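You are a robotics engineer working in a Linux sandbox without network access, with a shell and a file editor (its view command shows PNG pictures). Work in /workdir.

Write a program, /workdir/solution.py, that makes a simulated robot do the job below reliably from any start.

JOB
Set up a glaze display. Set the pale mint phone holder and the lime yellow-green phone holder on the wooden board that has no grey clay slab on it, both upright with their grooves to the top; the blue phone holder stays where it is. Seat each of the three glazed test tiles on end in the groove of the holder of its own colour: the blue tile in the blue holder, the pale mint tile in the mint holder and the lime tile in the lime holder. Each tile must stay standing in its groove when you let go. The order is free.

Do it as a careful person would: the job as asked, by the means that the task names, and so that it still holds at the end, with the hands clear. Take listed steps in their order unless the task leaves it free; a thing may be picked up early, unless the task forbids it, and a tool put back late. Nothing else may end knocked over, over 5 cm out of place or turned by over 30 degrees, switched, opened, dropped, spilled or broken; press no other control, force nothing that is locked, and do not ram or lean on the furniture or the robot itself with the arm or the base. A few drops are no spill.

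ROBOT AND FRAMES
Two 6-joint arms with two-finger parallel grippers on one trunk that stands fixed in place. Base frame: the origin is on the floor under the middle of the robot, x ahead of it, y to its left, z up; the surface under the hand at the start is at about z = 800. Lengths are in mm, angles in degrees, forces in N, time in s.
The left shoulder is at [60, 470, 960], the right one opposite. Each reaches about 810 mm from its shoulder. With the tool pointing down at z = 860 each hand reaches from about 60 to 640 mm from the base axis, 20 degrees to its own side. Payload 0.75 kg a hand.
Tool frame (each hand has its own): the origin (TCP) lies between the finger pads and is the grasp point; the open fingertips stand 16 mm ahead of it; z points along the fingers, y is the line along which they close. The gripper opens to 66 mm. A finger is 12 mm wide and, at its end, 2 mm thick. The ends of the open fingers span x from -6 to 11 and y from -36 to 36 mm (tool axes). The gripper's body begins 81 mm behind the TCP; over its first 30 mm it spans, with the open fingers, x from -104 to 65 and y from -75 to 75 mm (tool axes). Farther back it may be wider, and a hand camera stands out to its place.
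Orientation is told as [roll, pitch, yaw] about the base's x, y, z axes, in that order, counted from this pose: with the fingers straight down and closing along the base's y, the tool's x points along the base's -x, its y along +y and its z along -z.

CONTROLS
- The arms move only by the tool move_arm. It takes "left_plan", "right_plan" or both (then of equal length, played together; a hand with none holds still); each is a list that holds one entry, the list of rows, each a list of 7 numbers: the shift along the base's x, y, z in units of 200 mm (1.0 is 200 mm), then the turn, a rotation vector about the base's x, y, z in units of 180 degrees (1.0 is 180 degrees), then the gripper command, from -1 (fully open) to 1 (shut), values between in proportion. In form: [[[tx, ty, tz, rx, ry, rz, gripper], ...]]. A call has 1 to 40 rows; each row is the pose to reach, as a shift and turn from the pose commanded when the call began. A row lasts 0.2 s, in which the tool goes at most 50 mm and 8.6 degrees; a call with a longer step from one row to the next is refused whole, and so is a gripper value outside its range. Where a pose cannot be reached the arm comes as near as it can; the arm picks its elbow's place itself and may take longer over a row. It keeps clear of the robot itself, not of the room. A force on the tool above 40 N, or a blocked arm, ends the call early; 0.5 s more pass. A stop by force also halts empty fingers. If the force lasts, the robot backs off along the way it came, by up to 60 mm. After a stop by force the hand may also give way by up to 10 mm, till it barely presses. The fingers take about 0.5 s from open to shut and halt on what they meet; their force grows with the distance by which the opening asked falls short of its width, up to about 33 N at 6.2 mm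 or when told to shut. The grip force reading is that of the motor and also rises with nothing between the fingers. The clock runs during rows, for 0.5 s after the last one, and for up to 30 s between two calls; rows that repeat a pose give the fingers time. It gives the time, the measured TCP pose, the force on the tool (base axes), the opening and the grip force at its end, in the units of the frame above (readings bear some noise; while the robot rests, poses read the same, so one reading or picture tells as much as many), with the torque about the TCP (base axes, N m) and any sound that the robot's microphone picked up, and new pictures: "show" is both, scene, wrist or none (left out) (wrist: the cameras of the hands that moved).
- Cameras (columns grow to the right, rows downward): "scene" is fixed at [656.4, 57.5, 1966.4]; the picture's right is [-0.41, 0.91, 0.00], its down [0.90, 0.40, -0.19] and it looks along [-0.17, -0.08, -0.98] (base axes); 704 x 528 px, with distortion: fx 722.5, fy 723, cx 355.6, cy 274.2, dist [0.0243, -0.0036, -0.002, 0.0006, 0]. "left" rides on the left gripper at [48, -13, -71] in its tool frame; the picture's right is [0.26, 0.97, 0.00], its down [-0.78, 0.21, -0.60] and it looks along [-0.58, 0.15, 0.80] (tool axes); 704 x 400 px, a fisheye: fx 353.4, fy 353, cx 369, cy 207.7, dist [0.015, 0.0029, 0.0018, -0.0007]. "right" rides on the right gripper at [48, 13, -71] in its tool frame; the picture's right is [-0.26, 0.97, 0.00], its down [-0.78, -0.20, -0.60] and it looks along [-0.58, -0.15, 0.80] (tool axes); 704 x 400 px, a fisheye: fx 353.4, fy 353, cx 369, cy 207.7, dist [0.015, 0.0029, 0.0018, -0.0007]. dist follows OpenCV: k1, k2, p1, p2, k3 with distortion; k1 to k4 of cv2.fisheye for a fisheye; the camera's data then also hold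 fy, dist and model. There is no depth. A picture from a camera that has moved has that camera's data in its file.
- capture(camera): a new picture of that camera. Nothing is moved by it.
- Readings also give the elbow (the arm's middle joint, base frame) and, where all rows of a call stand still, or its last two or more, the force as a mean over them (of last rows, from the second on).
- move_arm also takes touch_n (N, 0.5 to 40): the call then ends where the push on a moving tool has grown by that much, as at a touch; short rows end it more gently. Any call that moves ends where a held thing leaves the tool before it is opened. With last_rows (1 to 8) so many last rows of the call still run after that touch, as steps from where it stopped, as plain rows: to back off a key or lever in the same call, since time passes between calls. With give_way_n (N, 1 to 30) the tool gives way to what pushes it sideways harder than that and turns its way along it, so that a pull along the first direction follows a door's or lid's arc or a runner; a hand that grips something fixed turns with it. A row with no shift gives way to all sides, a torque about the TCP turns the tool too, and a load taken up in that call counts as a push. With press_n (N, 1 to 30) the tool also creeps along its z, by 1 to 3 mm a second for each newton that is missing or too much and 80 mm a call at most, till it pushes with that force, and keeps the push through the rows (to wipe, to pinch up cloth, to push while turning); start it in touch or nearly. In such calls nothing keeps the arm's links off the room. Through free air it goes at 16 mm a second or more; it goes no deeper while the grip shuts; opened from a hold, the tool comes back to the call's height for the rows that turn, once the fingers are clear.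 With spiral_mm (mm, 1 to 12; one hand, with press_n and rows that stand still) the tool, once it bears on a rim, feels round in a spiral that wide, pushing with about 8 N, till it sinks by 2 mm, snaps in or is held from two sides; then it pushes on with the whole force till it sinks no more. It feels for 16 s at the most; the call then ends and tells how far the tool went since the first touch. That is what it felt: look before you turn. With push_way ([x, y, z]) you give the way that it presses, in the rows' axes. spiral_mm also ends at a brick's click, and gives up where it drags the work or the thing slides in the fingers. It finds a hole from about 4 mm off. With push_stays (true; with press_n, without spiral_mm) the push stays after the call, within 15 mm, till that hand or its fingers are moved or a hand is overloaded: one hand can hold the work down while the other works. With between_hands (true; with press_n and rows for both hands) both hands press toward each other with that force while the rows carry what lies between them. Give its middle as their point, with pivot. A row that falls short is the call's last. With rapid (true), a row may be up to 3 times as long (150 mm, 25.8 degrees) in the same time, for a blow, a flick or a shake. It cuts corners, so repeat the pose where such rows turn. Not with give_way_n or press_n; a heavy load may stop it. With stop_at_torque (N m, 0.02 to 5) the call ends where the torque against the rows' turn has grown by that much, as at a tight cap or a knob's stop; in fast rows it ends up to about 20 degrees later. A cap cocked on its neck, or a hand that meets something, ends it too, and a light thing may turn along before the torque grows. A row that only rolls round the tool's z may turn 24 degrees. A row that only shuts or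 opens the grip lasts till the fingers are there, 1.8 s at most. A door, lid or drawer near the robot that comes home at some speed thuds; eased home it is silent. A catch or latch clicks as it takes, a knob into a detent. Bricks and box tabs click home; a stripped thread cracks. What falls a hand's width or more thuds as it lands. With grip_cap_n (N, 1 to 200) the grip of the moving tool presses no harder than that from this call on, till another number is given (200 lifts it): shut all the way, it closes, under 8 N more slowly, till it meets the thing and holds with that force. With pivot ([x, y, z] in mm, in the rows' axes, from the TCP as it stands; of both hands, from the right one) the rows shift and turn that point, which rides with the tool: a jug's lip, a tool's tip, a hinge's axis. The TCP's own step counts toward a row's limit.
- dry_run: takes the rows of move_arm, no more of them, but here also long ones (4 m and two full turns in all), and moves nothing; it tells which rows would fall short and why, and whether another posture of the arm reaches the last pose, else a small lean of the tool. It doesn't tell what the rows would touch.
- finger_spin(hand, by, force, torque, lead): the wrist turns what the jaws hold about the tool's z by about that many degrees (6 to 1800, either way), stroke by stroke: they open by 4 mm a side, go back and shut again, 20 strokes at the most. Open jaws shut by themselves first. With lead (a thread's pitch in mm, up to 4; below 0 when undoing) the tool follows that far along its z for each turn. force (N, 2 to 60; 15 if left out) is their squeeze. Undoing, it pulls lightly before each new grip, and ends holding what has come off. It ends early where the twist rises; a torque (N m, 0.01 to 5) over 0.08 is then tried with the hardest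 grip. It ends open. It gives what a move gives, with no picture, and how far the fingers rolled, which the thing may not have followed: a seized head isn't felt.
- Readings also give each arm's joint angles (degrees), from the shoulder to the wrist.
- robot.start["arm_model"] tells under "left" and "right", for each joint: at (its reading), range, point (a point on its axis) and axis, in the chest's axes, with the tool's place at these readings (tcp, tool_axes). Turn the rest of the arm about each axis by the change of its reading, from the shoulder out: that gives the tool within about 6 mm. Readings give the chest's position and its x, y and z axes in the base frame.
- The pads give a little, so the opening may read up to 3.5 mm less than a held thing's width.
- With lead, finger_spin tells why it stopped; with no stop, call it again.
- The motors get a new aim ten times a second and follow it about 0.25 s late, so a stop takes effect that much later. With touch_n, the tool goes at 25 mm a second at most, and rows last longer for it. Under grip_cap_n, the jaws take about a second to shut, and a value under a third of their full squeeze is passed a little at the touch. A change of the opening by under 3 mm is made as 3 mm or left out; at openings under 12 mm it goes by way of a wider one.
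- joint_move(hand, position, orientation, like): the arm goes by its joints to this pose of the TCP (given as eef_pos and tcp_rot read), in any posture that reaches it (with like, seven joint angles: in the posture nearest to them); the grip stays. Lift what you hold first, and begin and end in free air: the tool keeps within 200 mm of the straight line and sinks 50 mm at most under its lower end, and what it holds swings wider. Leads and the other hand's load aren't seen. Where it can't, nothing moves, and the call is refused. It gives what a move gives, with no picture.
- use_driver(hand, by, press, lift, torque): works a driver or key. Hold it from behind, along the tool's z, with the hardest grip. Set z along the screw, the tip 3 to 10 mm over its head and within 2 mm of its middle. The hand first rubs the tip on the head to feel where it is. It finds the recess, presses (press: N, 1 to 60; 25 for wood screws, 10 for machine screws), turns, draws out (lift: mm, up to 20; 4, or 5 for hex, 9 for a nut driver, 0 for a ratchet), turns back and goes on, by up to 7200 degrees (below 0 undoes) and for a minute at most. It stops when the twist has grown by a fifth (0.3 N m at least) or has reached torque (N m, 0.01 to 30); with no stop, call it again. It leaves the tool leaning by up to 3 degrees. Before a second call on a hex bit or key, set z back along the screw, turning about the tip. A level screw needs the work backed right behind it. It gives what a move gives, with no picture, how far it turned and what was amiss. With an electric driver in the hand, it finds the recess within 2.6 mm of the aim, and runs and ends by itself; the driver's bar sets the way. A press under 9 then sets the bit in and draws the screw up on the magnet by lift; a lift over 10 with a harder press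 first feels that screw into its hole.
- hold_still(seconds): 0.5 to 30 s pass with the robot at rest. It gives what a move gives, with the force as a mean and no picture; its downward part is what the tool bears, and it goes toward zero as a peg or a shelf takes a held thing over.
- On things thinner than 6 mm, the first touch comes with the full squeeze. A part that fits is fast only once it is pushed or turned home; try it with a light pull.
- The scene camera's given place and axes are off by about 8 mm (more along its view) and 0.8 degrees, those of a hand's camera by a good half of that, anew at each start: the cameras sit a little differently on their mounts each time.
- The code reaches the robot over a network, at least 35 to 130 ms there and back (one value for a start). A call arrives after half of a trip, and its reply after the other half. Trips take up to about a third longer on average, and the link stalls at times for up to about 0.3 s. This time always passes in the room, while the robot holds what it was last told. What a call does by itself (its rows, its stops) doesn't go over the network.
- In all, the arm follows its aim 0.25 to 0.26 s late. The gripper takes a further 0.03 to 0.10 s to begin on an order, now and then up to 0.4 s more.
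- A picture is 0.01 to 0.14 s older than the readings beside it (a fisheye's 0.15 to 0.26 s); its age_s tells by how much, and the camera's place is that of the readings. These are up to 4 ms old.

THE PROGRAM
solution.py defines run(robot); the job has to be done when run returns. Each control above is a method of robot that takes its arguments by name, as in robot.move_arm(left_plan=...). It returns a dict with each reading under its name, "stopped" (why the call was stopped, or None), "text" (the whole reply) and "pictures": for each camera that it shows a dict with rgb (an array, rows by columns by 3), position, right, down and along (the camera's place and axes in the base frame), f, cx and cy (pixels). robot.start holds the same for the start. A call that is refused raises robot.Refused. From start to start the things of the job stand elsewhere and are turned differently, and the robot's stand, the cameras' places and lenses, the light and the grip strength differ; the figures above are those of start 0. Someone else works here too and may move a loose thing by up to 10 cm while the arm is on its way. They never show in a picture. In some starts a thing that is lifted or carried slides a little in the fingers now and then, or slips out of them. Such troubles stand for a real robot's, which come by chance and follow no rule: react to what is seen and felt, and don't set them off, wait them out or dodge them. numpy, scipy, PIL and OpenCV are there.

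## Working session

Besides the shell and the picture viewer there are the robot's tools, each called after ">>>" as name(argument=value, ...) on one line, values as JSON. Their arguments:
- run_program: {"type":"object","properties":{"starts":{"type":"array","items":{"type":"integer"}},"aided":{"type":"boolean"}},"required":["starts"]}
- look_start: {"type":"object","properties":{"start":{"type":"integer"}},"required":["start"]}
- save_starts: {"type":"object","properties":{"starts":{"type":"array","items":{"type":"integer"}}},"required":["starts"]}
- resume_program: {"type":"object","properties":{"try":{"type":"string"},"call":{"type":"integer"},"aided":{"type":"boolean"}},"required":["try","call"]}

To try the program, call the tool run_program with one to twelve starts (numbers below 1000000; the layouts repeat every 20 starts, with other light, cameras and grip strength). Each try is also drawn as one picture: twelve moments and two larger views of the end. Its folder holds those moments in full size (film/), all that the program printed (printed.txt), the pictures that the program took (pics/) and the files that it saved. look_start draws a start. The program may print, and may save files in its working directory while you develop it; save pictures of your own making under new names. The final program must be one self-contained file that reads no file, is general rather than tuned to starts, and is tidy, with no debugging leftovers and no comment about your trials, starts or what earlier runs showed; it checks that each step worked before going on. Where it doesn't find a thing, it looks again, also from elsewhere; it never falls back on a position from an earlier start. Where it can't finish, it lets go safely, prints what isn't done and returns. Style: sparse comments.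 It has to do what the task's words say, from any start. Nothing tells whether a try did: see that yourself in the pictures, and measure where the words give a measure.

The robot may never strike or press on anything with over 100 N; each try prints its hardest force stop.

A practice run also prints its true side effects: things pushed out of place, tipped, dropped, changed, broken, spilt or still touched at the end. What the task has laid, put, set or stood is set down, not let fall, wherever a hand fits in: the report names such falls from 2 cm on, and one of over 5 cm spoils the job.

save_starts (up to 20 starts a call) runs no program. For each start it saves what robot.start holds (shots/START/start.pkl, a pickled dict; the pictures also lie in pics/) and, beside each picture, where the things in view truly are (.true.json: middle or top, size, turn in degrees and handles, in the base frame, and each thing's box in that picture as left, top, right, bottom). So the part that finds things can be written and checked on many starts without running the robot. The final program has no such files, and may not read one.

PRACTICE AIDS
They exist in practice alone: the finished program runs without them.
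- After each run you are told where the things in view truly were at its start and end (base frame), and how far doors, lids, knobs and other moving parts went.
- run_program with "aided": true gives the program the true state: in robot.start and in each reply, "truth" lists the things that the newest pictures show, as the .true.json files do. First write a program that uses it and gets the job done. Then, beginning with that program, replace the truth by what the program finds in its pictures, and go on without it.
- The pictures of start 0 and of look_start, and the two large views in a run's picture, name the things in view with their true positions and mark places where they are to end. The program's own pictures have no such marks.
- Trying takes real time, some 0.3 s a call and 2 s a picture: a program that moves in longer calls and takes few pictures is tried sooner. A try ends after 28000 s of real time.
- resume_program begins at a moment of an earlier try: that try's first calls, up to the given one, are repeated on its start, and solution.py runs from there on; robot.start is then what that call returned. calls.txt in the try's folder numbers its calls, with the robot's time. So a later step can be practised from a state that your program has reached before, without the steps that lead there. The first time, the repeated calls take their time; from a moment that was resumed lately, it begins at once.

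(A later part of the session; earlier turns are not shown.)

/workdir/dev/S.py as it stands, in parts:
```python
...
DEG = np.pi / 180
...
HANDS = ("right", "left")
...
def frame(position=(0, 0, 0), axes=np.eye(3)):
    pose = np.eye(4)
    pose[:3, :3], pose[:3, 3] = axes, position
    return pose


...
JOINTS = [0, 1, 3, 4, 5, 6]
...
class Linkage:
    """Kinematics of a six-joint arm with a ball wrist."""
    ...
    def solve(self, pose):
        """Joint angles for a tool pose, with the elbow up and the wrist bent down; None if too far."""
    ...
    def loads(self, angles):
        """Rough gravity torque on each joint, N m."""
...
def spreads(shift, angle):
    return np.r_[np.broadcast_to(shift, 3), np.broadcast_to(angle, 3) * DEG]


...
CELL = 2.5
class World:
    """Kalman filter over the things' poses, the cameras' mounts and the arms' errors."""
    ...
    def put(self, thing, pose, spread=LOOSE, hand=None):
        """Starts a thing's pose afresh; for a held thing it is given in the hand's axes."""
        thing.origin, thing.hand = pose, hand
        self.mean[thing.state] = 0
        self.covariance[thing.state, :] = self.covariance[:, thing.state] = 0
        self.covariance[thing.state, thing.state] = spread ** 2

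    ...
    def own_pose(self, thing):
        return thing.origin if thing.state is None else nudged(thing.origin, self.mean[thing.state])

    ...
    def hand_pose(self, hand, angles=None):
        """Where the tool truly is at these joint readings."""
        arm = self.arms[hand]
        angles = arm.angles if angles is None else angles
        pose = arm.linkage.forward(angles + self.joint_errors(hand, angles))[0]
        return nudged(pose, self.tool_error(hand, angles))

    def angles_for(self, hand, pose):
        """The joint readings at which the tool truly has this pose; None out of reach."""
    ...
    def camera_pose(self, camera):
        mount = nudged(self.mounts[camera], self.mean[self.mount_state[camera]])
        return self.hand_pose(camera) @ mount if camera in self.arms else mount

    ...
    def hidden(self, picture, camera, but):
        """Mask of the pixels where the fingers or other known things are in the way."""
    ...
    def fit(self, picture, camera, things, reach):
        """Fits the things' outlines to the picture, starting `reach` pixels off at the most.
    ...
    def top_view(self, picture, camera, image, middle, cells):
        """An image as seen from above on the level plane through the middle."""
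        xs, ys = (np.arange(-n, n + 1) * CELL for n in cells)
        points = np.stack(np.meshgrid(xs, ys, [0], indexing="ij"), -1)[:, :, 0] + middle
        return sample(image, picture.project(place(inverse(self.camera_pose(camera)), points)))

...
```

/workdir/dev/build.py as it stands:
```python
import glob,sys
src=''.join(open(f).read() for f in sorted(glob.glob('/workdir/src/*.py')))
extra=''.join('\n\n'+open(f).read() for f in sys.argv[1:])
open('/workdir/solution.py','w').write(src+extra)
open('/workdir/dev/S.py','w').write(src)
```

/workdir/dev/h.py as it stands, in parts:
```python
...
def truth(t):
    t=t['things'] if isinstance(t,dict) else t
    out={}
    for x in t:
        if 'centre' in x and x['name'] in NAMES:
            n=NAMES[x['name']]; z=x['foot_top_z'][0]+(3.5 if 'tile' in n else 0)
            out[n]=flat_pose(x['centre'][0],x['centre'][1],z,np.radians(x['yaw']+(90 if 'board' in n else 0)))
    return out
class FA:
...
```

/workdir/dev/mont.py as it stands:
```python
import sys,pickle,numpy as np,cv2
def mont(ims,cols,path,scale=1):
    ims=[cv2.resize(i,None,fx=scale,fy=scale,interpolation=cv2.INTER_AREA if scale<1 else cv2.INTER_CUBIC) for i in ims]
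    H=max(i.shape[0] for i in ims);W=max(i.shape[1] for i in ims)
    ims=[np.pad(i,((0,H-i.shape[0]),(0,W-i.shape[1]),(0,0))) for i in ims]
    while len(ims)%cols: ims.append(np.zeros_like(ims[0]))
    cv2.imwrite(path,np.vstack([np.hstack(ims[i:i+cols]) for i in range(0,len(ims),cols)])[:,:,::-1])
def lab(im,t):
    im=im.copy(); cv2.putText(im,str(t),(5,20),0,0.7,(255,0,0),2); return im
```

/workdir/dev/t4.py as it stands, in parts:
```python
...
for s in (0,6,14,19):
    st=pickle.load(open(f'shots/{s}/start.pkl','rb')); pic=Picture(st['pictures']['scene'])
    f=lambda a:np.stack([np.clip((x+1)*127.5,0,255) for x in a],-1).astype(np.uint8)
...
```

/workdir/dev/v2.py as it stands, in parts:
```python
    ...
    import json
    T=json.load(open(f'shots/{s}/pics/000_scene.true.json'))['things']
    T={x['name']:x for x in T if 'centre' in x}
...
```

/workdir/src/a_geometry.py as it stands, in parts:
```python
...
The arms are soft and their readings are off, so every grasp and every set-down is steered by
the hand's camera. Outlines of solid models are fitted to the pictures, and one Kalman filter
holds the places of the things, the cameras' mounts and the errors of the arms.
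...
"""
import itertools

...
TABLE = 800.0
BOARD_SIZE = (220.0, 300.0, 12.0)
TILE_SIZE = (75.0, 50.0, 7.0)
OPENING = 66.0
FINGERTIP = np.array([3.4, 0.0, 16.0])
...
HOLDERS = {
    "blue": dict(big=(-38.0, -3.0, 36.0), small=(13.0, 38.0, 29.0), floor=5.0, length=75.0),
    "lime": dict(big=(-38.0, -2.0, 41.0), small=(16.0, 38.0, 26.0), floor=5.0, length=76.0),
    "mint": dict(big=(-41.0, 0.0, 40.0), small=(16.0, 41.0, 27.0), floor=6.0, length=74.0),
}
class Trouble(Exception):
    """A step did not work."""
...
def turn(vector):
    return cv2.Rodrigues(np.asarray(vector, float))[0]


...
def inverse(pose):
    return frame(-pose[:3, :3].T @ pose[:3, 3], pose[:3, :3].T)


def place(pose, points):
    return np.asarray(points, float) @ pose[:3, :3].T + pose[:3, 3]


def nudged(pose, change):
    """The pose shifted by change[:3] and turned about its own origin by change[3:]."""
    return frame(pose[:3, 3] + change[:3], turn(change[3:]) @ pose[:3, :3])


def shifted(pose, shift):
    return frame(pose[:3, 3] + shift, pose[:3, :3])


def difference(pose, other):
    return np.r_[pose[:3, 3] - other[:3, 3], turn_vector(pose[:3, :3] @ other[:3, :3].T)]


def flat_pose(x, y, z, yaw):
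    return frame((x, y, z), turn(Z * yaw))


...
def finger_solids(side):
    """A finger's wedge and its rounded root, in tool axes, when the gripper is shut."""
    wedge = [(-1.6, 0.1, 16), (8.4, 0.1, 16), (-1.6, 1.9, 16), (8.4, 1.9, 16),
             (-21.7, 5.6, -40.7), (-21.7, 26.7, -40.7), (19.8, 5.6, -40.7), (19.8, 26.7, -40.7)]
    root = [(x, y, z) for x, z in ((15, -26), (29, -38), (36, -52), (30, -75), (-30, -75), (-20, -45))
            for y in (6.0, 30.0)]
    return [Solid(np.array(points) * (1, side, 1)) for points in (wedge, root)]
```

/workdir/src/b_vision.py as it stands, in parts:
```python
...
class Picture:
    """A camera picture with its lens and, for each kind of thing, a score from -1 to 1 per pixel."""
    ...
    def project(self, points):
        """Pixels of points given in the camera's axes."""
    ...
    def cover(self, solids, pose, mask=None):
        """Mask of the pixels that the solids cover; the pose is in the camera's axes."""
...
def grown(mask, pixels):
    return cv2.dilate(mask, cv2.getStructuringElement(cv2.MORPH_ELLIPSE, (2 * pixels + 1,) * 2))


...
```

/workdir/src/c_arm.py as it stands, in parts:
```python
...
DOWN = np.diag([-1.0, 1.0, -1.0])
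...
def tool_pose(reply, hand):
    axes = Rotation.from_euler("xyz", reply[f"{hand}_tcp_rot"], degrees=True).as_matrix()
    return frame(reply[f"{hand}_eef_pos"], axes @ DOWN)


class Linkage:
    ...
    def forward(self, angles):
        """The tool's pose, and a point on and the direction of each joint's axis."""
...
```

View /workdir/view/a.png

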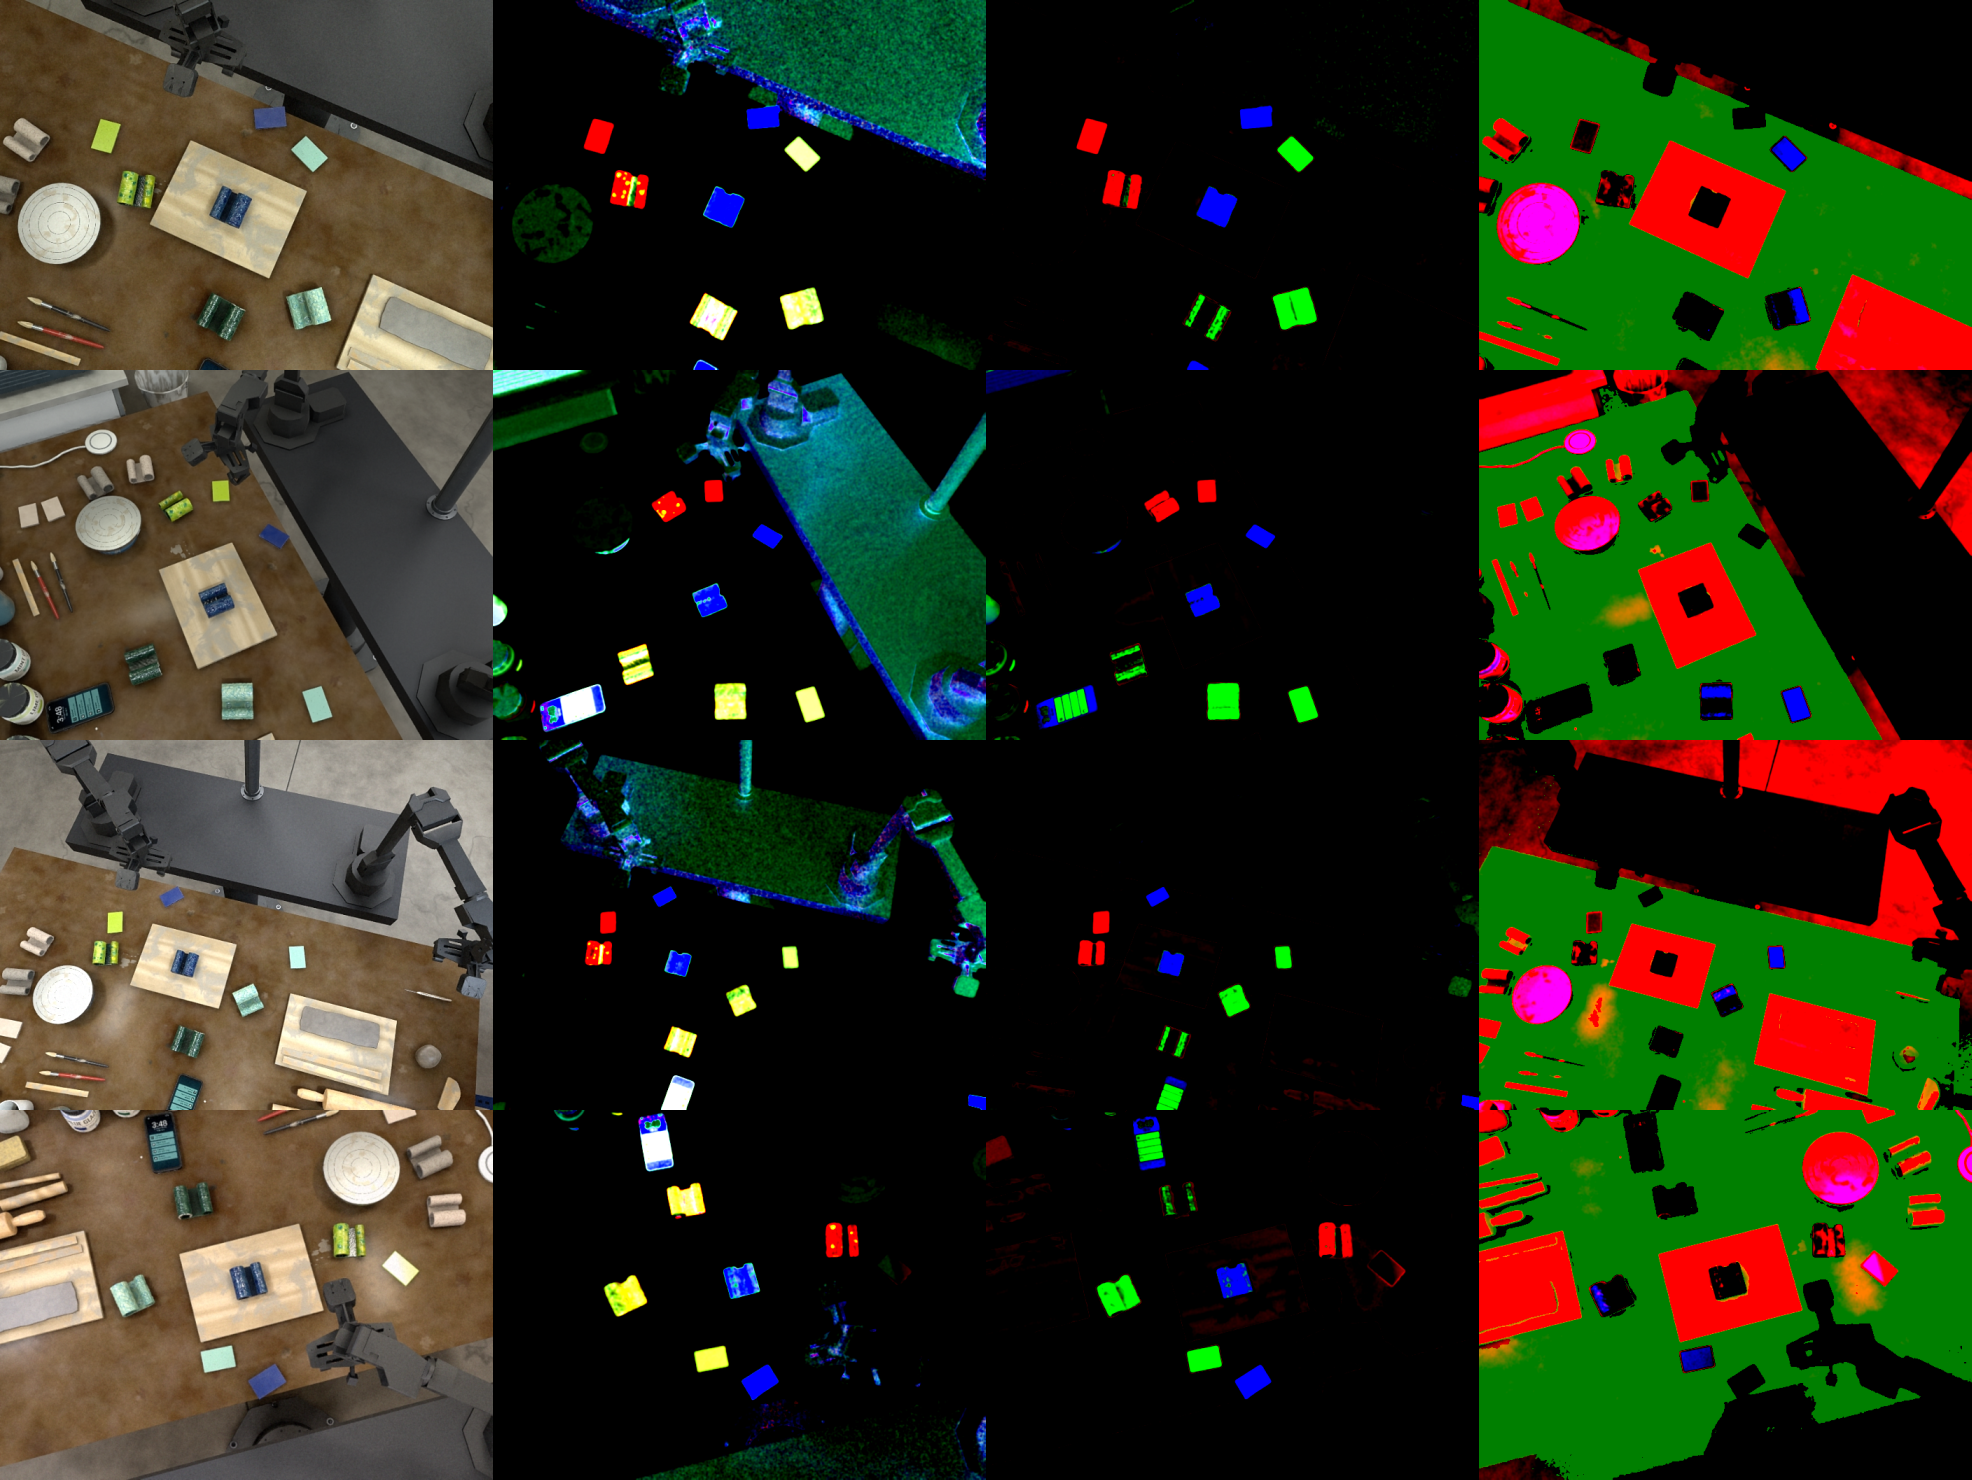

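```bash
cd /workdir; cat > dev/t5.py <<'E'
from h import *
for run in ('runs/003_start0','runs/004_start1'):
  L=pickle.load(open(run+'/log.pkl','rb')); st=L[0][1]
  for h in HANDS:
    K=Linkage(st,h); prev=None; rows=[]
    for t,r in L[1:]:
        if 'cmd' not in r or h not in r['cmd'] or t in('cap','view','fing'): continue
        q=np.radians(r[h+'_joint angles'])[JOINTS]; c=K.solve(frame(*r['cmd'][h]))
        if c is None or abs(c-q).max()>.1: prev=q; continue
        if prev is not None: rows.append((q-c,q-prev,K.loads(q),t))
        prev=q
    if not rows: continue
    print(run,h,len(rows))
    for j in range(6):
        R=[(a[j]/DEG,np.sign(d[j]),l[j]) for a,d,l,t in rows if abs(d[j])>.7*DEG]
        if len(R)<5: continue
        R=np.array(R); 
        A=np.c_[R[:,2],-R[:,1],-R[:,1]*abs(R[:,2])] if j in(1,2,3,4) else np.c_[-R[:,1]]
        x=np.linalg.lstsq(A,R[:,0],rcond=None)[0]; print(' j',j,len(R),x,'res',np.std(A@x-R[:,0]).round(2),'load',R[:,2].min().round(2),R[:,2].max().round(2), 'mean+',R[R[:,1]>0,0].mean().round(2),'mean-',R[R[:,1]<0,0].mean().round(2))
print(np.degrees(K.limits),K.signs)
E
python dev/t5.py
```

```text
runs/003_start0 right 123
 j 1 9 [0.19 0.16 0.15] res 0.15 load 5.96 8.43 mean+ 0.14 mean- 2.35
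 j 2 17 [ 0.18 -0.35  0.25] res 0.18 load 3.18 3.43 mean+ 0.13 mean- 1.1
 j 3 6 [ 0.05  0.44 -0.94] res 0.11 load -0.32 0.05 mean+ -0.17 mean- 0.22
 j 4 12 [-1.43  0.27  0.53] res 0.21 load 0.01 0.07 mean+ -0.39 mean- 0.17
 j 5 11 [0.2] res 0.19 load -0.0 0.0 mean+ -0.42 mean- -0.07
runs/003_start0 left 5
runs/004_start1 right 64
 j 0 11 [0.11] res 0.05 load 0.0 0.0 mean+ -0.09 mean- 0.14
 j 1 22 [0.22 0.73 0.05] res 0.16 load 3.55 8.59 mean+ 0.46 mean- 2.31
 j 2 31 [0.1  0.16 0.1 ] res 0.44 load 2.85 3.56 mean+ -0.16 mean- 0.83
 j 3 26 [0.76 0.18 0.1 ] res 0.3 load -0.29 0.32 mean+ -0.21 mean- 0.18
 j 4 30 [0.7  0.11 1.31] res 0.24 load 0.06 0.26 mean+ -0.19 mean- 0.45
 j 5 32 [0.17] res 0.34 load -0.0 0.0 mean+ -0.14 mean- 0.21
runs/004_start1 left 24
 j 0 8 [0.16] res 0.04 load 0.0 0.0 mean+ -0.18 mean- 0.13
 j 1 20 [0.21 0.47 0.11] res 0.16 load 6.67 8.15 mean+ 0.34 mean- 2.7
 j 2 24 [0.06 0.11 0.14] res 0.37 load 3.16 3.48 mean+ -0.39 mean- 0.79
 j 3 18 [ 0.55 -0.    0.78] res 0.2 load -0.33 0.26 mean+ -0.22 mean- 0.22
 j 4 24 [0.69 0.22 0.52] res 0.24 load 0.0 0.18 mean+ -0.13 mean- 0.42
 j 5 23 [0.17] res 0.29 load -0.0 0.0 mean+ -0.27 mean- 0.07
[[-175.  175.]
 [-104.   70.]
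 [   2.  178.]
 [-175.  175.]
 [-105.  126.]
 [-175.  175.]] [-1.  1.  1. -1.  1. -1.]
```

```bash
cd /workdir; cat >> src/c_arm.py <<'E'


class Arm:
    """Leads one arm along joint readings, making up for the sag and the friction of its joints."""

    SAG = np.array([0, 0.2, 0.1, 0.6, 0.7, 0]) * DEG
    FRICTION = np.array([0.14, 0.45, 0.2, 0.2, 0.25, 0.2]) * DEG
    LOAD_FRICTION = np.array([0, 0.1, 0.1, 0, 0, 0]) * DEG

    def __init__(self, robot, hand):
        self.robot, self.hand = robot, hand
        self.linkage = Linkage(robot.start, hand)
        self.learnt = np.zeros((2, 6))
        self.opening = OPENING
        self.read(robot.start)
        self.command = tool_pose(robot.start, hand)

    def read(self, reply):
        coarse = np.radians(reply[f"{self.hand}_joint angles"])[JOINTS]
        fine = self.linkage.solve(tool_pose(reply, self.hand))
        self.angles = fine if fine is not None and np.abs(fine - coarse).max() < 2 * DEG else coarse
        self.width = reply[f"{self.hand}_gripper_width"]

    def aim(self, angles, way):
        """The pose to command for these readings, each joint coming from below (1) or above (-1)."""
        loads = self.linkage.loads(angles)
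        lag = self.SAG * loads - way * (self.FRICTION + self.LOAD_FRICTION * np.abs(loads))
        lag += (self.learnt[0] * (1 - way) + self.learnt[1] * (1 + way)) / 2
        return self.linkage.forward(angles - lag)[0]

    def play(self, poses):
        steps = []
        for before, pose in zip([self.command] + poses, poses):
            change = difference(pose, before)
            count = int(max(np.linalg.norm(change[:3]) / 45, np.linalg.norm(change[3:]) / (7.4 * DEG))) + 1
            steps += [nudged(before, change * (k + 1) / count) for k in range(count)]
        while steps:
            rows = []
            while steps and len(rows) < 40 and (not rows or np.linalg.norm(rows[-1][3:6]) < 0.55):
                pose = steps.pop(0)
                change = difference(pose, self.command) / np.repeat([200, np.pi], 3)
                rows.append([*change.tolist(), 1 - 2 * self.opening / OPENING])
            reply = self.robot.move_arm(**{f"{self.hand}_plan": [rows]})
            self.read(reply)
            self.command = pose
            if reply["stopped"]:
                self.command = self.aim(self.angles, 0)
                raise Trouble(f"the {self.hand} arm stopped: {reply['stopped']}")

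    def follow(self, path, free=True):
        """Goes through the readings and ends at rest; moves in free air refine the joints' model."""
        at, way, poses = self.angles, np.zeros(6), []
        for angles in path:
            moving = np.abs(angles - at) > 0.03 * DEG
            way, at = np.where(moving, np.sign(angles - at), way), np.where(moving, angles, at)
            poses.append(self.aim(angles, way))
        self.play(poses + [poses[-1]] * 3 + ([self.aim(path[-1], 0)] if free else []))
        if free:
            miss = np.clip(self.angles - path[-1], -0.5 * DEG, 0.5 * DEG)
            self.learnt += 0.6 * miss * np.array([way < 0, way > 0])
            self.learnt = np.clip(self.learnt, -1.2 * DEG, 1.2 * DEG)

    def relax(self):
        self.play([self.aim(self.angles, 0)])

    def grip(self, opening):
        self.opening = opening
        self.play([self.command] * 3)

    def jump(self, angles):
        """Goes to these readings by the joints, which also settles what pose is commanded."""
        pose = self.aim(angles, 0)
        euler = Rotation.from_matrix(pose[:3, :3] @ DOWN).as_euler("xyz", degrees=True)
        self.read(self.robot.joint_move(hand=self.hand, position=pose[:3, 3].tolist(), orientation=euler.tolist(),
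                                        like=np.insert(angles / DEG, 2, 0).tolist()))
        self.command = pose
E
cat > src/e_plan.py <<'E'


# ---------------------------------------------------------------- planning

MAP_MIDDLE, MAP_CELLS = np.array([500.0, 0.0, TABLE]), (200, 360)
CLUTTER_HEIGHT = 95.0
Plan = collections.namedtuple("Plan", "cost hand grip opening goal")


def lattice(xs, ys, zs):
    return np.array(list(itertools.product(xs, ys, zs)), float)


BODY = np.vstack([
    lattice((30, 48, 66), (-36, -12, 12, 36), (-60, -95)),
    lattice((-30, 30), np.linspace(-75, 75, 9), (-81, -111)),
    lattice((-104, -80, -55), (-25, 0, 25), (-96, -123, -150)),
    lattice((-35, 35), (-35, 35), (-140, -170, -200, -230)),
])


def finger_points(opening):
    wedge, root = (solid.points for solid in finger_solids(1))
    tips, ends = wedge[[0, 1, 2, 3]], wedge[[4, 6, 5, 7]]
    points = np.vstack([tips + (ends - tips) * share for share in np.linspace(0, 1, 7)] + [root])
    points = points + Y * opening / 2
    return np.vstack([points, points * (1, -1, 1)])


def leaning(tilt, azimuth):
    """Tool axes with the fingers leaning towards the azimuth; the camera is below them if tilt > 0."""
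    return turn(Z * azimuth) @ turn(-Y * tilt) @ DOWN


def pinch(point, axes):
    """The tool's pose with the fingertips at a point."""
    return frame(point - axes @ FINGERTIP, axes)


def look_pose(grasp):
    return grasp @ frame((18, 0, -75))


def hover_pose(thing, grasp):
    return shifted(grasp, Z * 14) if thing.kind == "tile" else grasp @ frame((0, 0, -34))


def retreat_pose(release):
    return release @ frame((0, 0, -50))


class Planner:
    """Chooses grips and goals, and leads the hands over a height map of the table."""

    def __init__(self, world):
        self.world = world
        self.clutter = np.zeros([2 * n + 1 for n in MAP_CELLS], np.uint8)

    @staticmethod
    def cells(points):
        cells = np.round((points[..., :2] - MAP_MIDDLE[:2]) / CELL).astype(int) + MAP_CELLS
        return np.clip(cells, 0, 2 * np.array(MAP_CELLS))

    def note_clutter(self, picture):
        """Whatever covers the table and is not one of the job's things counts as tall."""
        world = self.world
        known = picture.cover(world.board.solids, inverse(world.camera_pose("scene")) @ world.pose(world.board))
        known = grown(known | world.hidden(picture, "scene", None), 3)
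        covered = (~picture.bare & (known == 0)).astype(np.uint8)
        clutter = world.top_view(picture, "scene", covered, MAP_MIDDLE + Z * 45, MAP_CELLS)
        clutter[:self.cells(world.pose(world.board)[:3, 3] - X * 200)[0]] = 0
        self.clutter = grown(1 - grown(1 - clutter, 10), 13)

    def heights(self, skip, margin):
        heights = np.full(self.clutter.shape, TABLE, np.float32)
        heights[:self.cells(X * 185)[0]] = TABLE + 36
        for arm in self.world.arms.values():
            cv2.circle(heights, self.cells(arm.linkage.shoulder)[::-1].tolist(), int(100 / CELL), TABLE + 110, -1)
        shapes = [place(self.world.pose(thing), solid.points) for thing in self.world.things
                  if thing.origin is not None and thing.hand is None and thing not in skip
                  for solid in thing.solids]
        for points in sorted(shapes, key=lambda points: points[:, 2].max()):
            rim = cv2.convexHull(self.cells(points)[:, ::-1].astype(np.int32))
            cv2.fillConvexPoly(heights, rim, float(points[:, 2].max()))
        return grown(heights, int(margin / CELL))

    def gaps(self, heights, points):
        return points[:, 2] - heights[tuple(self.cells(points).T)]

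    def strain(self, hand, pose):
        """Grows as a joint nears the end of its range; infinite out of reach."""
        angles = self.world.angles_for(hand, pose)
        if angles is None:
            return np.inf
        _, shoulder, elbow, forearm, wrist, roll = angles / DEG
        room = np.array([64 - shoulder, elbow - 22, 165 - elbow, 169 - abs(forearm), wrist - 16, 119 - wrist,
                         169 - abs(roll)])
        return np.exp(-room / 10).sum() if room.min() > 0 else np.inf

    def cost(self, hand, poses, fingers, heights):
        total = 0
        for pose in poses:
            body, tips = place(pose, BODY), place(pose, fingers)
            gap = self.gaps(heights, body).min()
            if gap < 5 or self.gaps(heights, tips).min() < -1:
                return np.inf
            points = np.vstack([body, tips])
            depth = (self.clutter[tuple(self.cells(points).T)] * (TABLE + CLUTTER_HEIGHT - points[:, 2])).max()
            total += 2 * np.exp(-gap / 8) + 3 * np.clip(depth / 25, 0, 1) + self.strain(hand, pose)
            if total == np.inf:
                break
        return total

    def holder_grips(self, holder):
        """Grips on a roll, one finger in the groove: (cost, tool in the holder's axes, opening)."""
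        for roll, extra in (("big", 0), ("small", 2.5)):
            start, end, height = HOLDERS[holder.colour][roll]
            for side, along, across in itertools.product((1, -1), (0, -14, 14, -28, 28, -40, 40),
                                                         (0, -8, 8, -15, 15, -23, 23)):
                axes = turn(Y * across * DEG) @ leaning(along * DEG, side * np.pi / 2)
                point = np.array([(start + end) / 2, 0, height / 2]) + axes[:, 2] * (5 if roll == "big" else 2)
                yield extra + ((along + 10) / 40) ** 2 + (across / 14) ** 2, pinch(point, axes), end - start + 14

    def tile_grips(self, tile):
        """Grips across the width, with the fingers leaning towards the end that is to go down."""
        face = np.sign(self.world.pose(tile)[2, 2])
        for end, camera_low, tilt in itertools.product((0, np.pi), (True, False), (42, 34, 26, 50, 58)):
            base = turn(X * np.pi * (face < 0)) @ turn(Z * end)
            axes = leaning(tilt * DEG, 0) if camera_low else leaning(-tilt * DEG, np.pi)
            point = np.array([-13, 0, 5 * np.sin(tilt * DEG) - TILE_SIZE[2] / 2])
            yield 3 * (not camera_low) + ((tilt - 42) / 16) ** 2, frame(axes=base) @ pinch(point, axes), OPENING

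    def holder_goals(self, holder):
        """Free places on the board, best at its near corners with the groove crosswise."""
        board = self.world.pose(self.world.board)
        others = [self.world.pose(other) for other in self.world.holders.values()
                  if other is not holder and other.origin is not None]
        goals = []
        for x, y, quarter in itertools.product((-56, 0, 56), (-97, -50, 0, 50, 97), range(4)):
            pose = board @ flat_pose(x, y, BOARD_SIZE[2], quarter * np.pi / 2)
            rim = place(pose, lattice(np.linspace(-41, 41, 5), np.linspace(-38, 38, 5), [0]))
            if all(np.abs(place(inverse(other), rim)[:, :2]).max(1).min() > 49 for other in others):
                away = np.linalg.norm(pose[:2, 3] - self.world.pose(holder)[:2, 3])
                goals.append(((x + 56) / 30 + (97 - abs(y)) / 20 + 2 * (quarter % 2) + away / 100, pose))
        return sorted(goals, key=lambda goal: goal[0])[:12]

    def seat(self, tile, grip, side):
        """The tile's pose on end in its groove, with the end down that the fingers lean to."""
        shape = HOLDERS[tile.colour]
        down = np.sign(grip[0, 2])
        axes = np.column_stack([-down * Z, side * Y, np.cross(-down * Z, side * Y)])
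        middle = ((shape["big"][1] + shape["small"][0]) / 2, 0, shape["floor"] + TILE_SIZE[0] / 2)
        return self.world.pose(self.world.holders[tile.colour]) @ frame(middle, axes)

    def plan(self, thing, hands=HANDS):
        """The best way to take a thing and to put it where it belongs."""
        pose, heights = self.world.pose(thing), self.heights([thing], 5)
        picks = []
        for hand in hands:
            if np.linalg.norm(pose[:3, 3] - self.world.arms[hand].linkage.shoulder) > 780:
                continue
            for extra, grip, opening in self.tile_grips(thing) if thing.kind == "tile" else self.holder_grips(thing):
                grasp = pose @ grip
                cost = extra + self.cost(hand, [grasp, look_pose(grasp)], finger_points(opening), heights)
                picks.append(Plan(cost, hand, grip, opening, None))
        best = Plan(np.inf, None, None, None, None)
        slots = self.holder_goals(thing) if thing.kind == "holder" else None
        for pick in sorted(picks, key=lambda pick: pick.cost)[:40]:
            goals = slots if slots is not None else [(0, self.seat(thing, pick.grip, side)) for side in (1, -1)]
            for extra, goal in goals:
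                if pick.cost + extra < best.cost:
                    release = goal @ pick.grip
                    poses = [release, shifted(release, Z * 45), retreat_pose(release)]
                    cost = pick.cost + extra + self.cost(pick.hand, poses, finger_points(pick.opening), heights)
                    best = min(best, pick._replace(cost=cost, goal=goal), key=lambda plan: plan.cost)
        if best.hand is None:
            raise Trouble(f"no way to take the {thing.name} and set it in place")
        return best

    def route(self, hand, end, margin):
        """Readings from here to the end, straight in the joints, with the shoulder lifting where needed."""
        world, arm = self.world, self.world.arms[hand]
        points = np.vstack([BODY, finger_points(arm.width)] + [
            place(world.own_pose(thing), thing.points) for thing in world.things if thing.hand == hand])
        heights = np.maximum(self.heights([], 20), self.clutter * np.float32(TABLE + CLUTTER_HEIGHT))
        fine = np.linspace(arm.angles, end, 13)
        poses = [arm.linkage.forward(angles)[0] for angles in fine]
        changes = np.array([difference(*pair) for pair in zip(poses, poses[1:])]).reshape(-1, 2, 3)
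        count = int(12 * (np.linalg.norm(changes, axis=2).max(0) / (28, 6.5 * DEG)).max()) + 2
        path = np.linspace(arm.angles, end, count + 1)
        levels = np.linspace(*(world.hand_pose(hand, angles)[2, 3] for angles in (arm.angles, end)), count + 1)
        lifts = np.zeros(count + 1)
        for k in range(1, count):
            for _ in range(3):
                pose = world.hand_pose(hand, path[k] - np.eye(6)[1] * lifts[k])
                need = max(margin - self.gaps(heights, place(pose, points)).min(), levels[k] - pose[2, 3])
                lifts[k] += need / max(np.linalg.norm(pose[:2, 3] - arm.linkage.shoulder[:2]), 200)
        order = np.arange(count + 1)
        lifts = (lifts - 3 * DEG * np.maximum(np.abs(order - order[:, None]) - 1, 0)).max(1)
        rise = [arm.angles - np.eye(6)[1] * lift for lift in np.arange(0, lifts[0], 3 * DEG)[1:]]
        fall = [end - np.eye(6)[1] * lift for lift in np.arange(0, max(lifts[-1], 1e-6), 3 * DEG)[::-1]]
        return rise + list(path - np.eye(6)[1] * lifts[:, None]) + fall
E
sed -i 's/^import itertools/import collections\nimport itertools/' src/a_geometry.py
python dev/build.py
cat > dev/t6.py <<'E'
from h import *
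ims=[]
for s in (6,14,9,12):
    st=pickle.load(open(f'shots/{s}/start.pkl','rb')); pic=Picture(st['pictures']['scene'])
    arms={h:FA(st,h) for h in HANDS}; W=World(st,arms); T=truth(json.load(open(f'shots/{s}/pics/000_scene.true.json')))
    for t in W.things:
        if t.name in T: W.put(t,T[t.name],spreads((1,1,.1),(.1,.1,1)))
    W.fit(pic,'scene',[t for t in W.things if t.origin is not None],25)
    im=pic.data['rgb'].copy(); v=inverse(W.camera_pose('scene'))
    for x,z,c in((180,833,(255,0,0)),(180,800,(0,255,0)),(-200,833,(255,255,0))):
        for u in pic.project(place(v,[(x,y,z) for y in range(-600,601,40)])): cv2.circle(im,(int(u[0]),int(u[1])),1,c,-1)
    for u in pic.project(place(v,[(60+100*np.cos(a),y+100*np.sin(a),840) for y in(470,-470) for a in np.arange(0,6.3,.2)])): cv2.circle(im,(int(u[0]),int(u[1])),1,(0,255,255),-1)
    ims.append((255*(im/255.)**.7).astype(np.uint8))
mont(ims,2,'view/a.png',1.3)
E
python dev/t6.py
```

```text
(no output)
```

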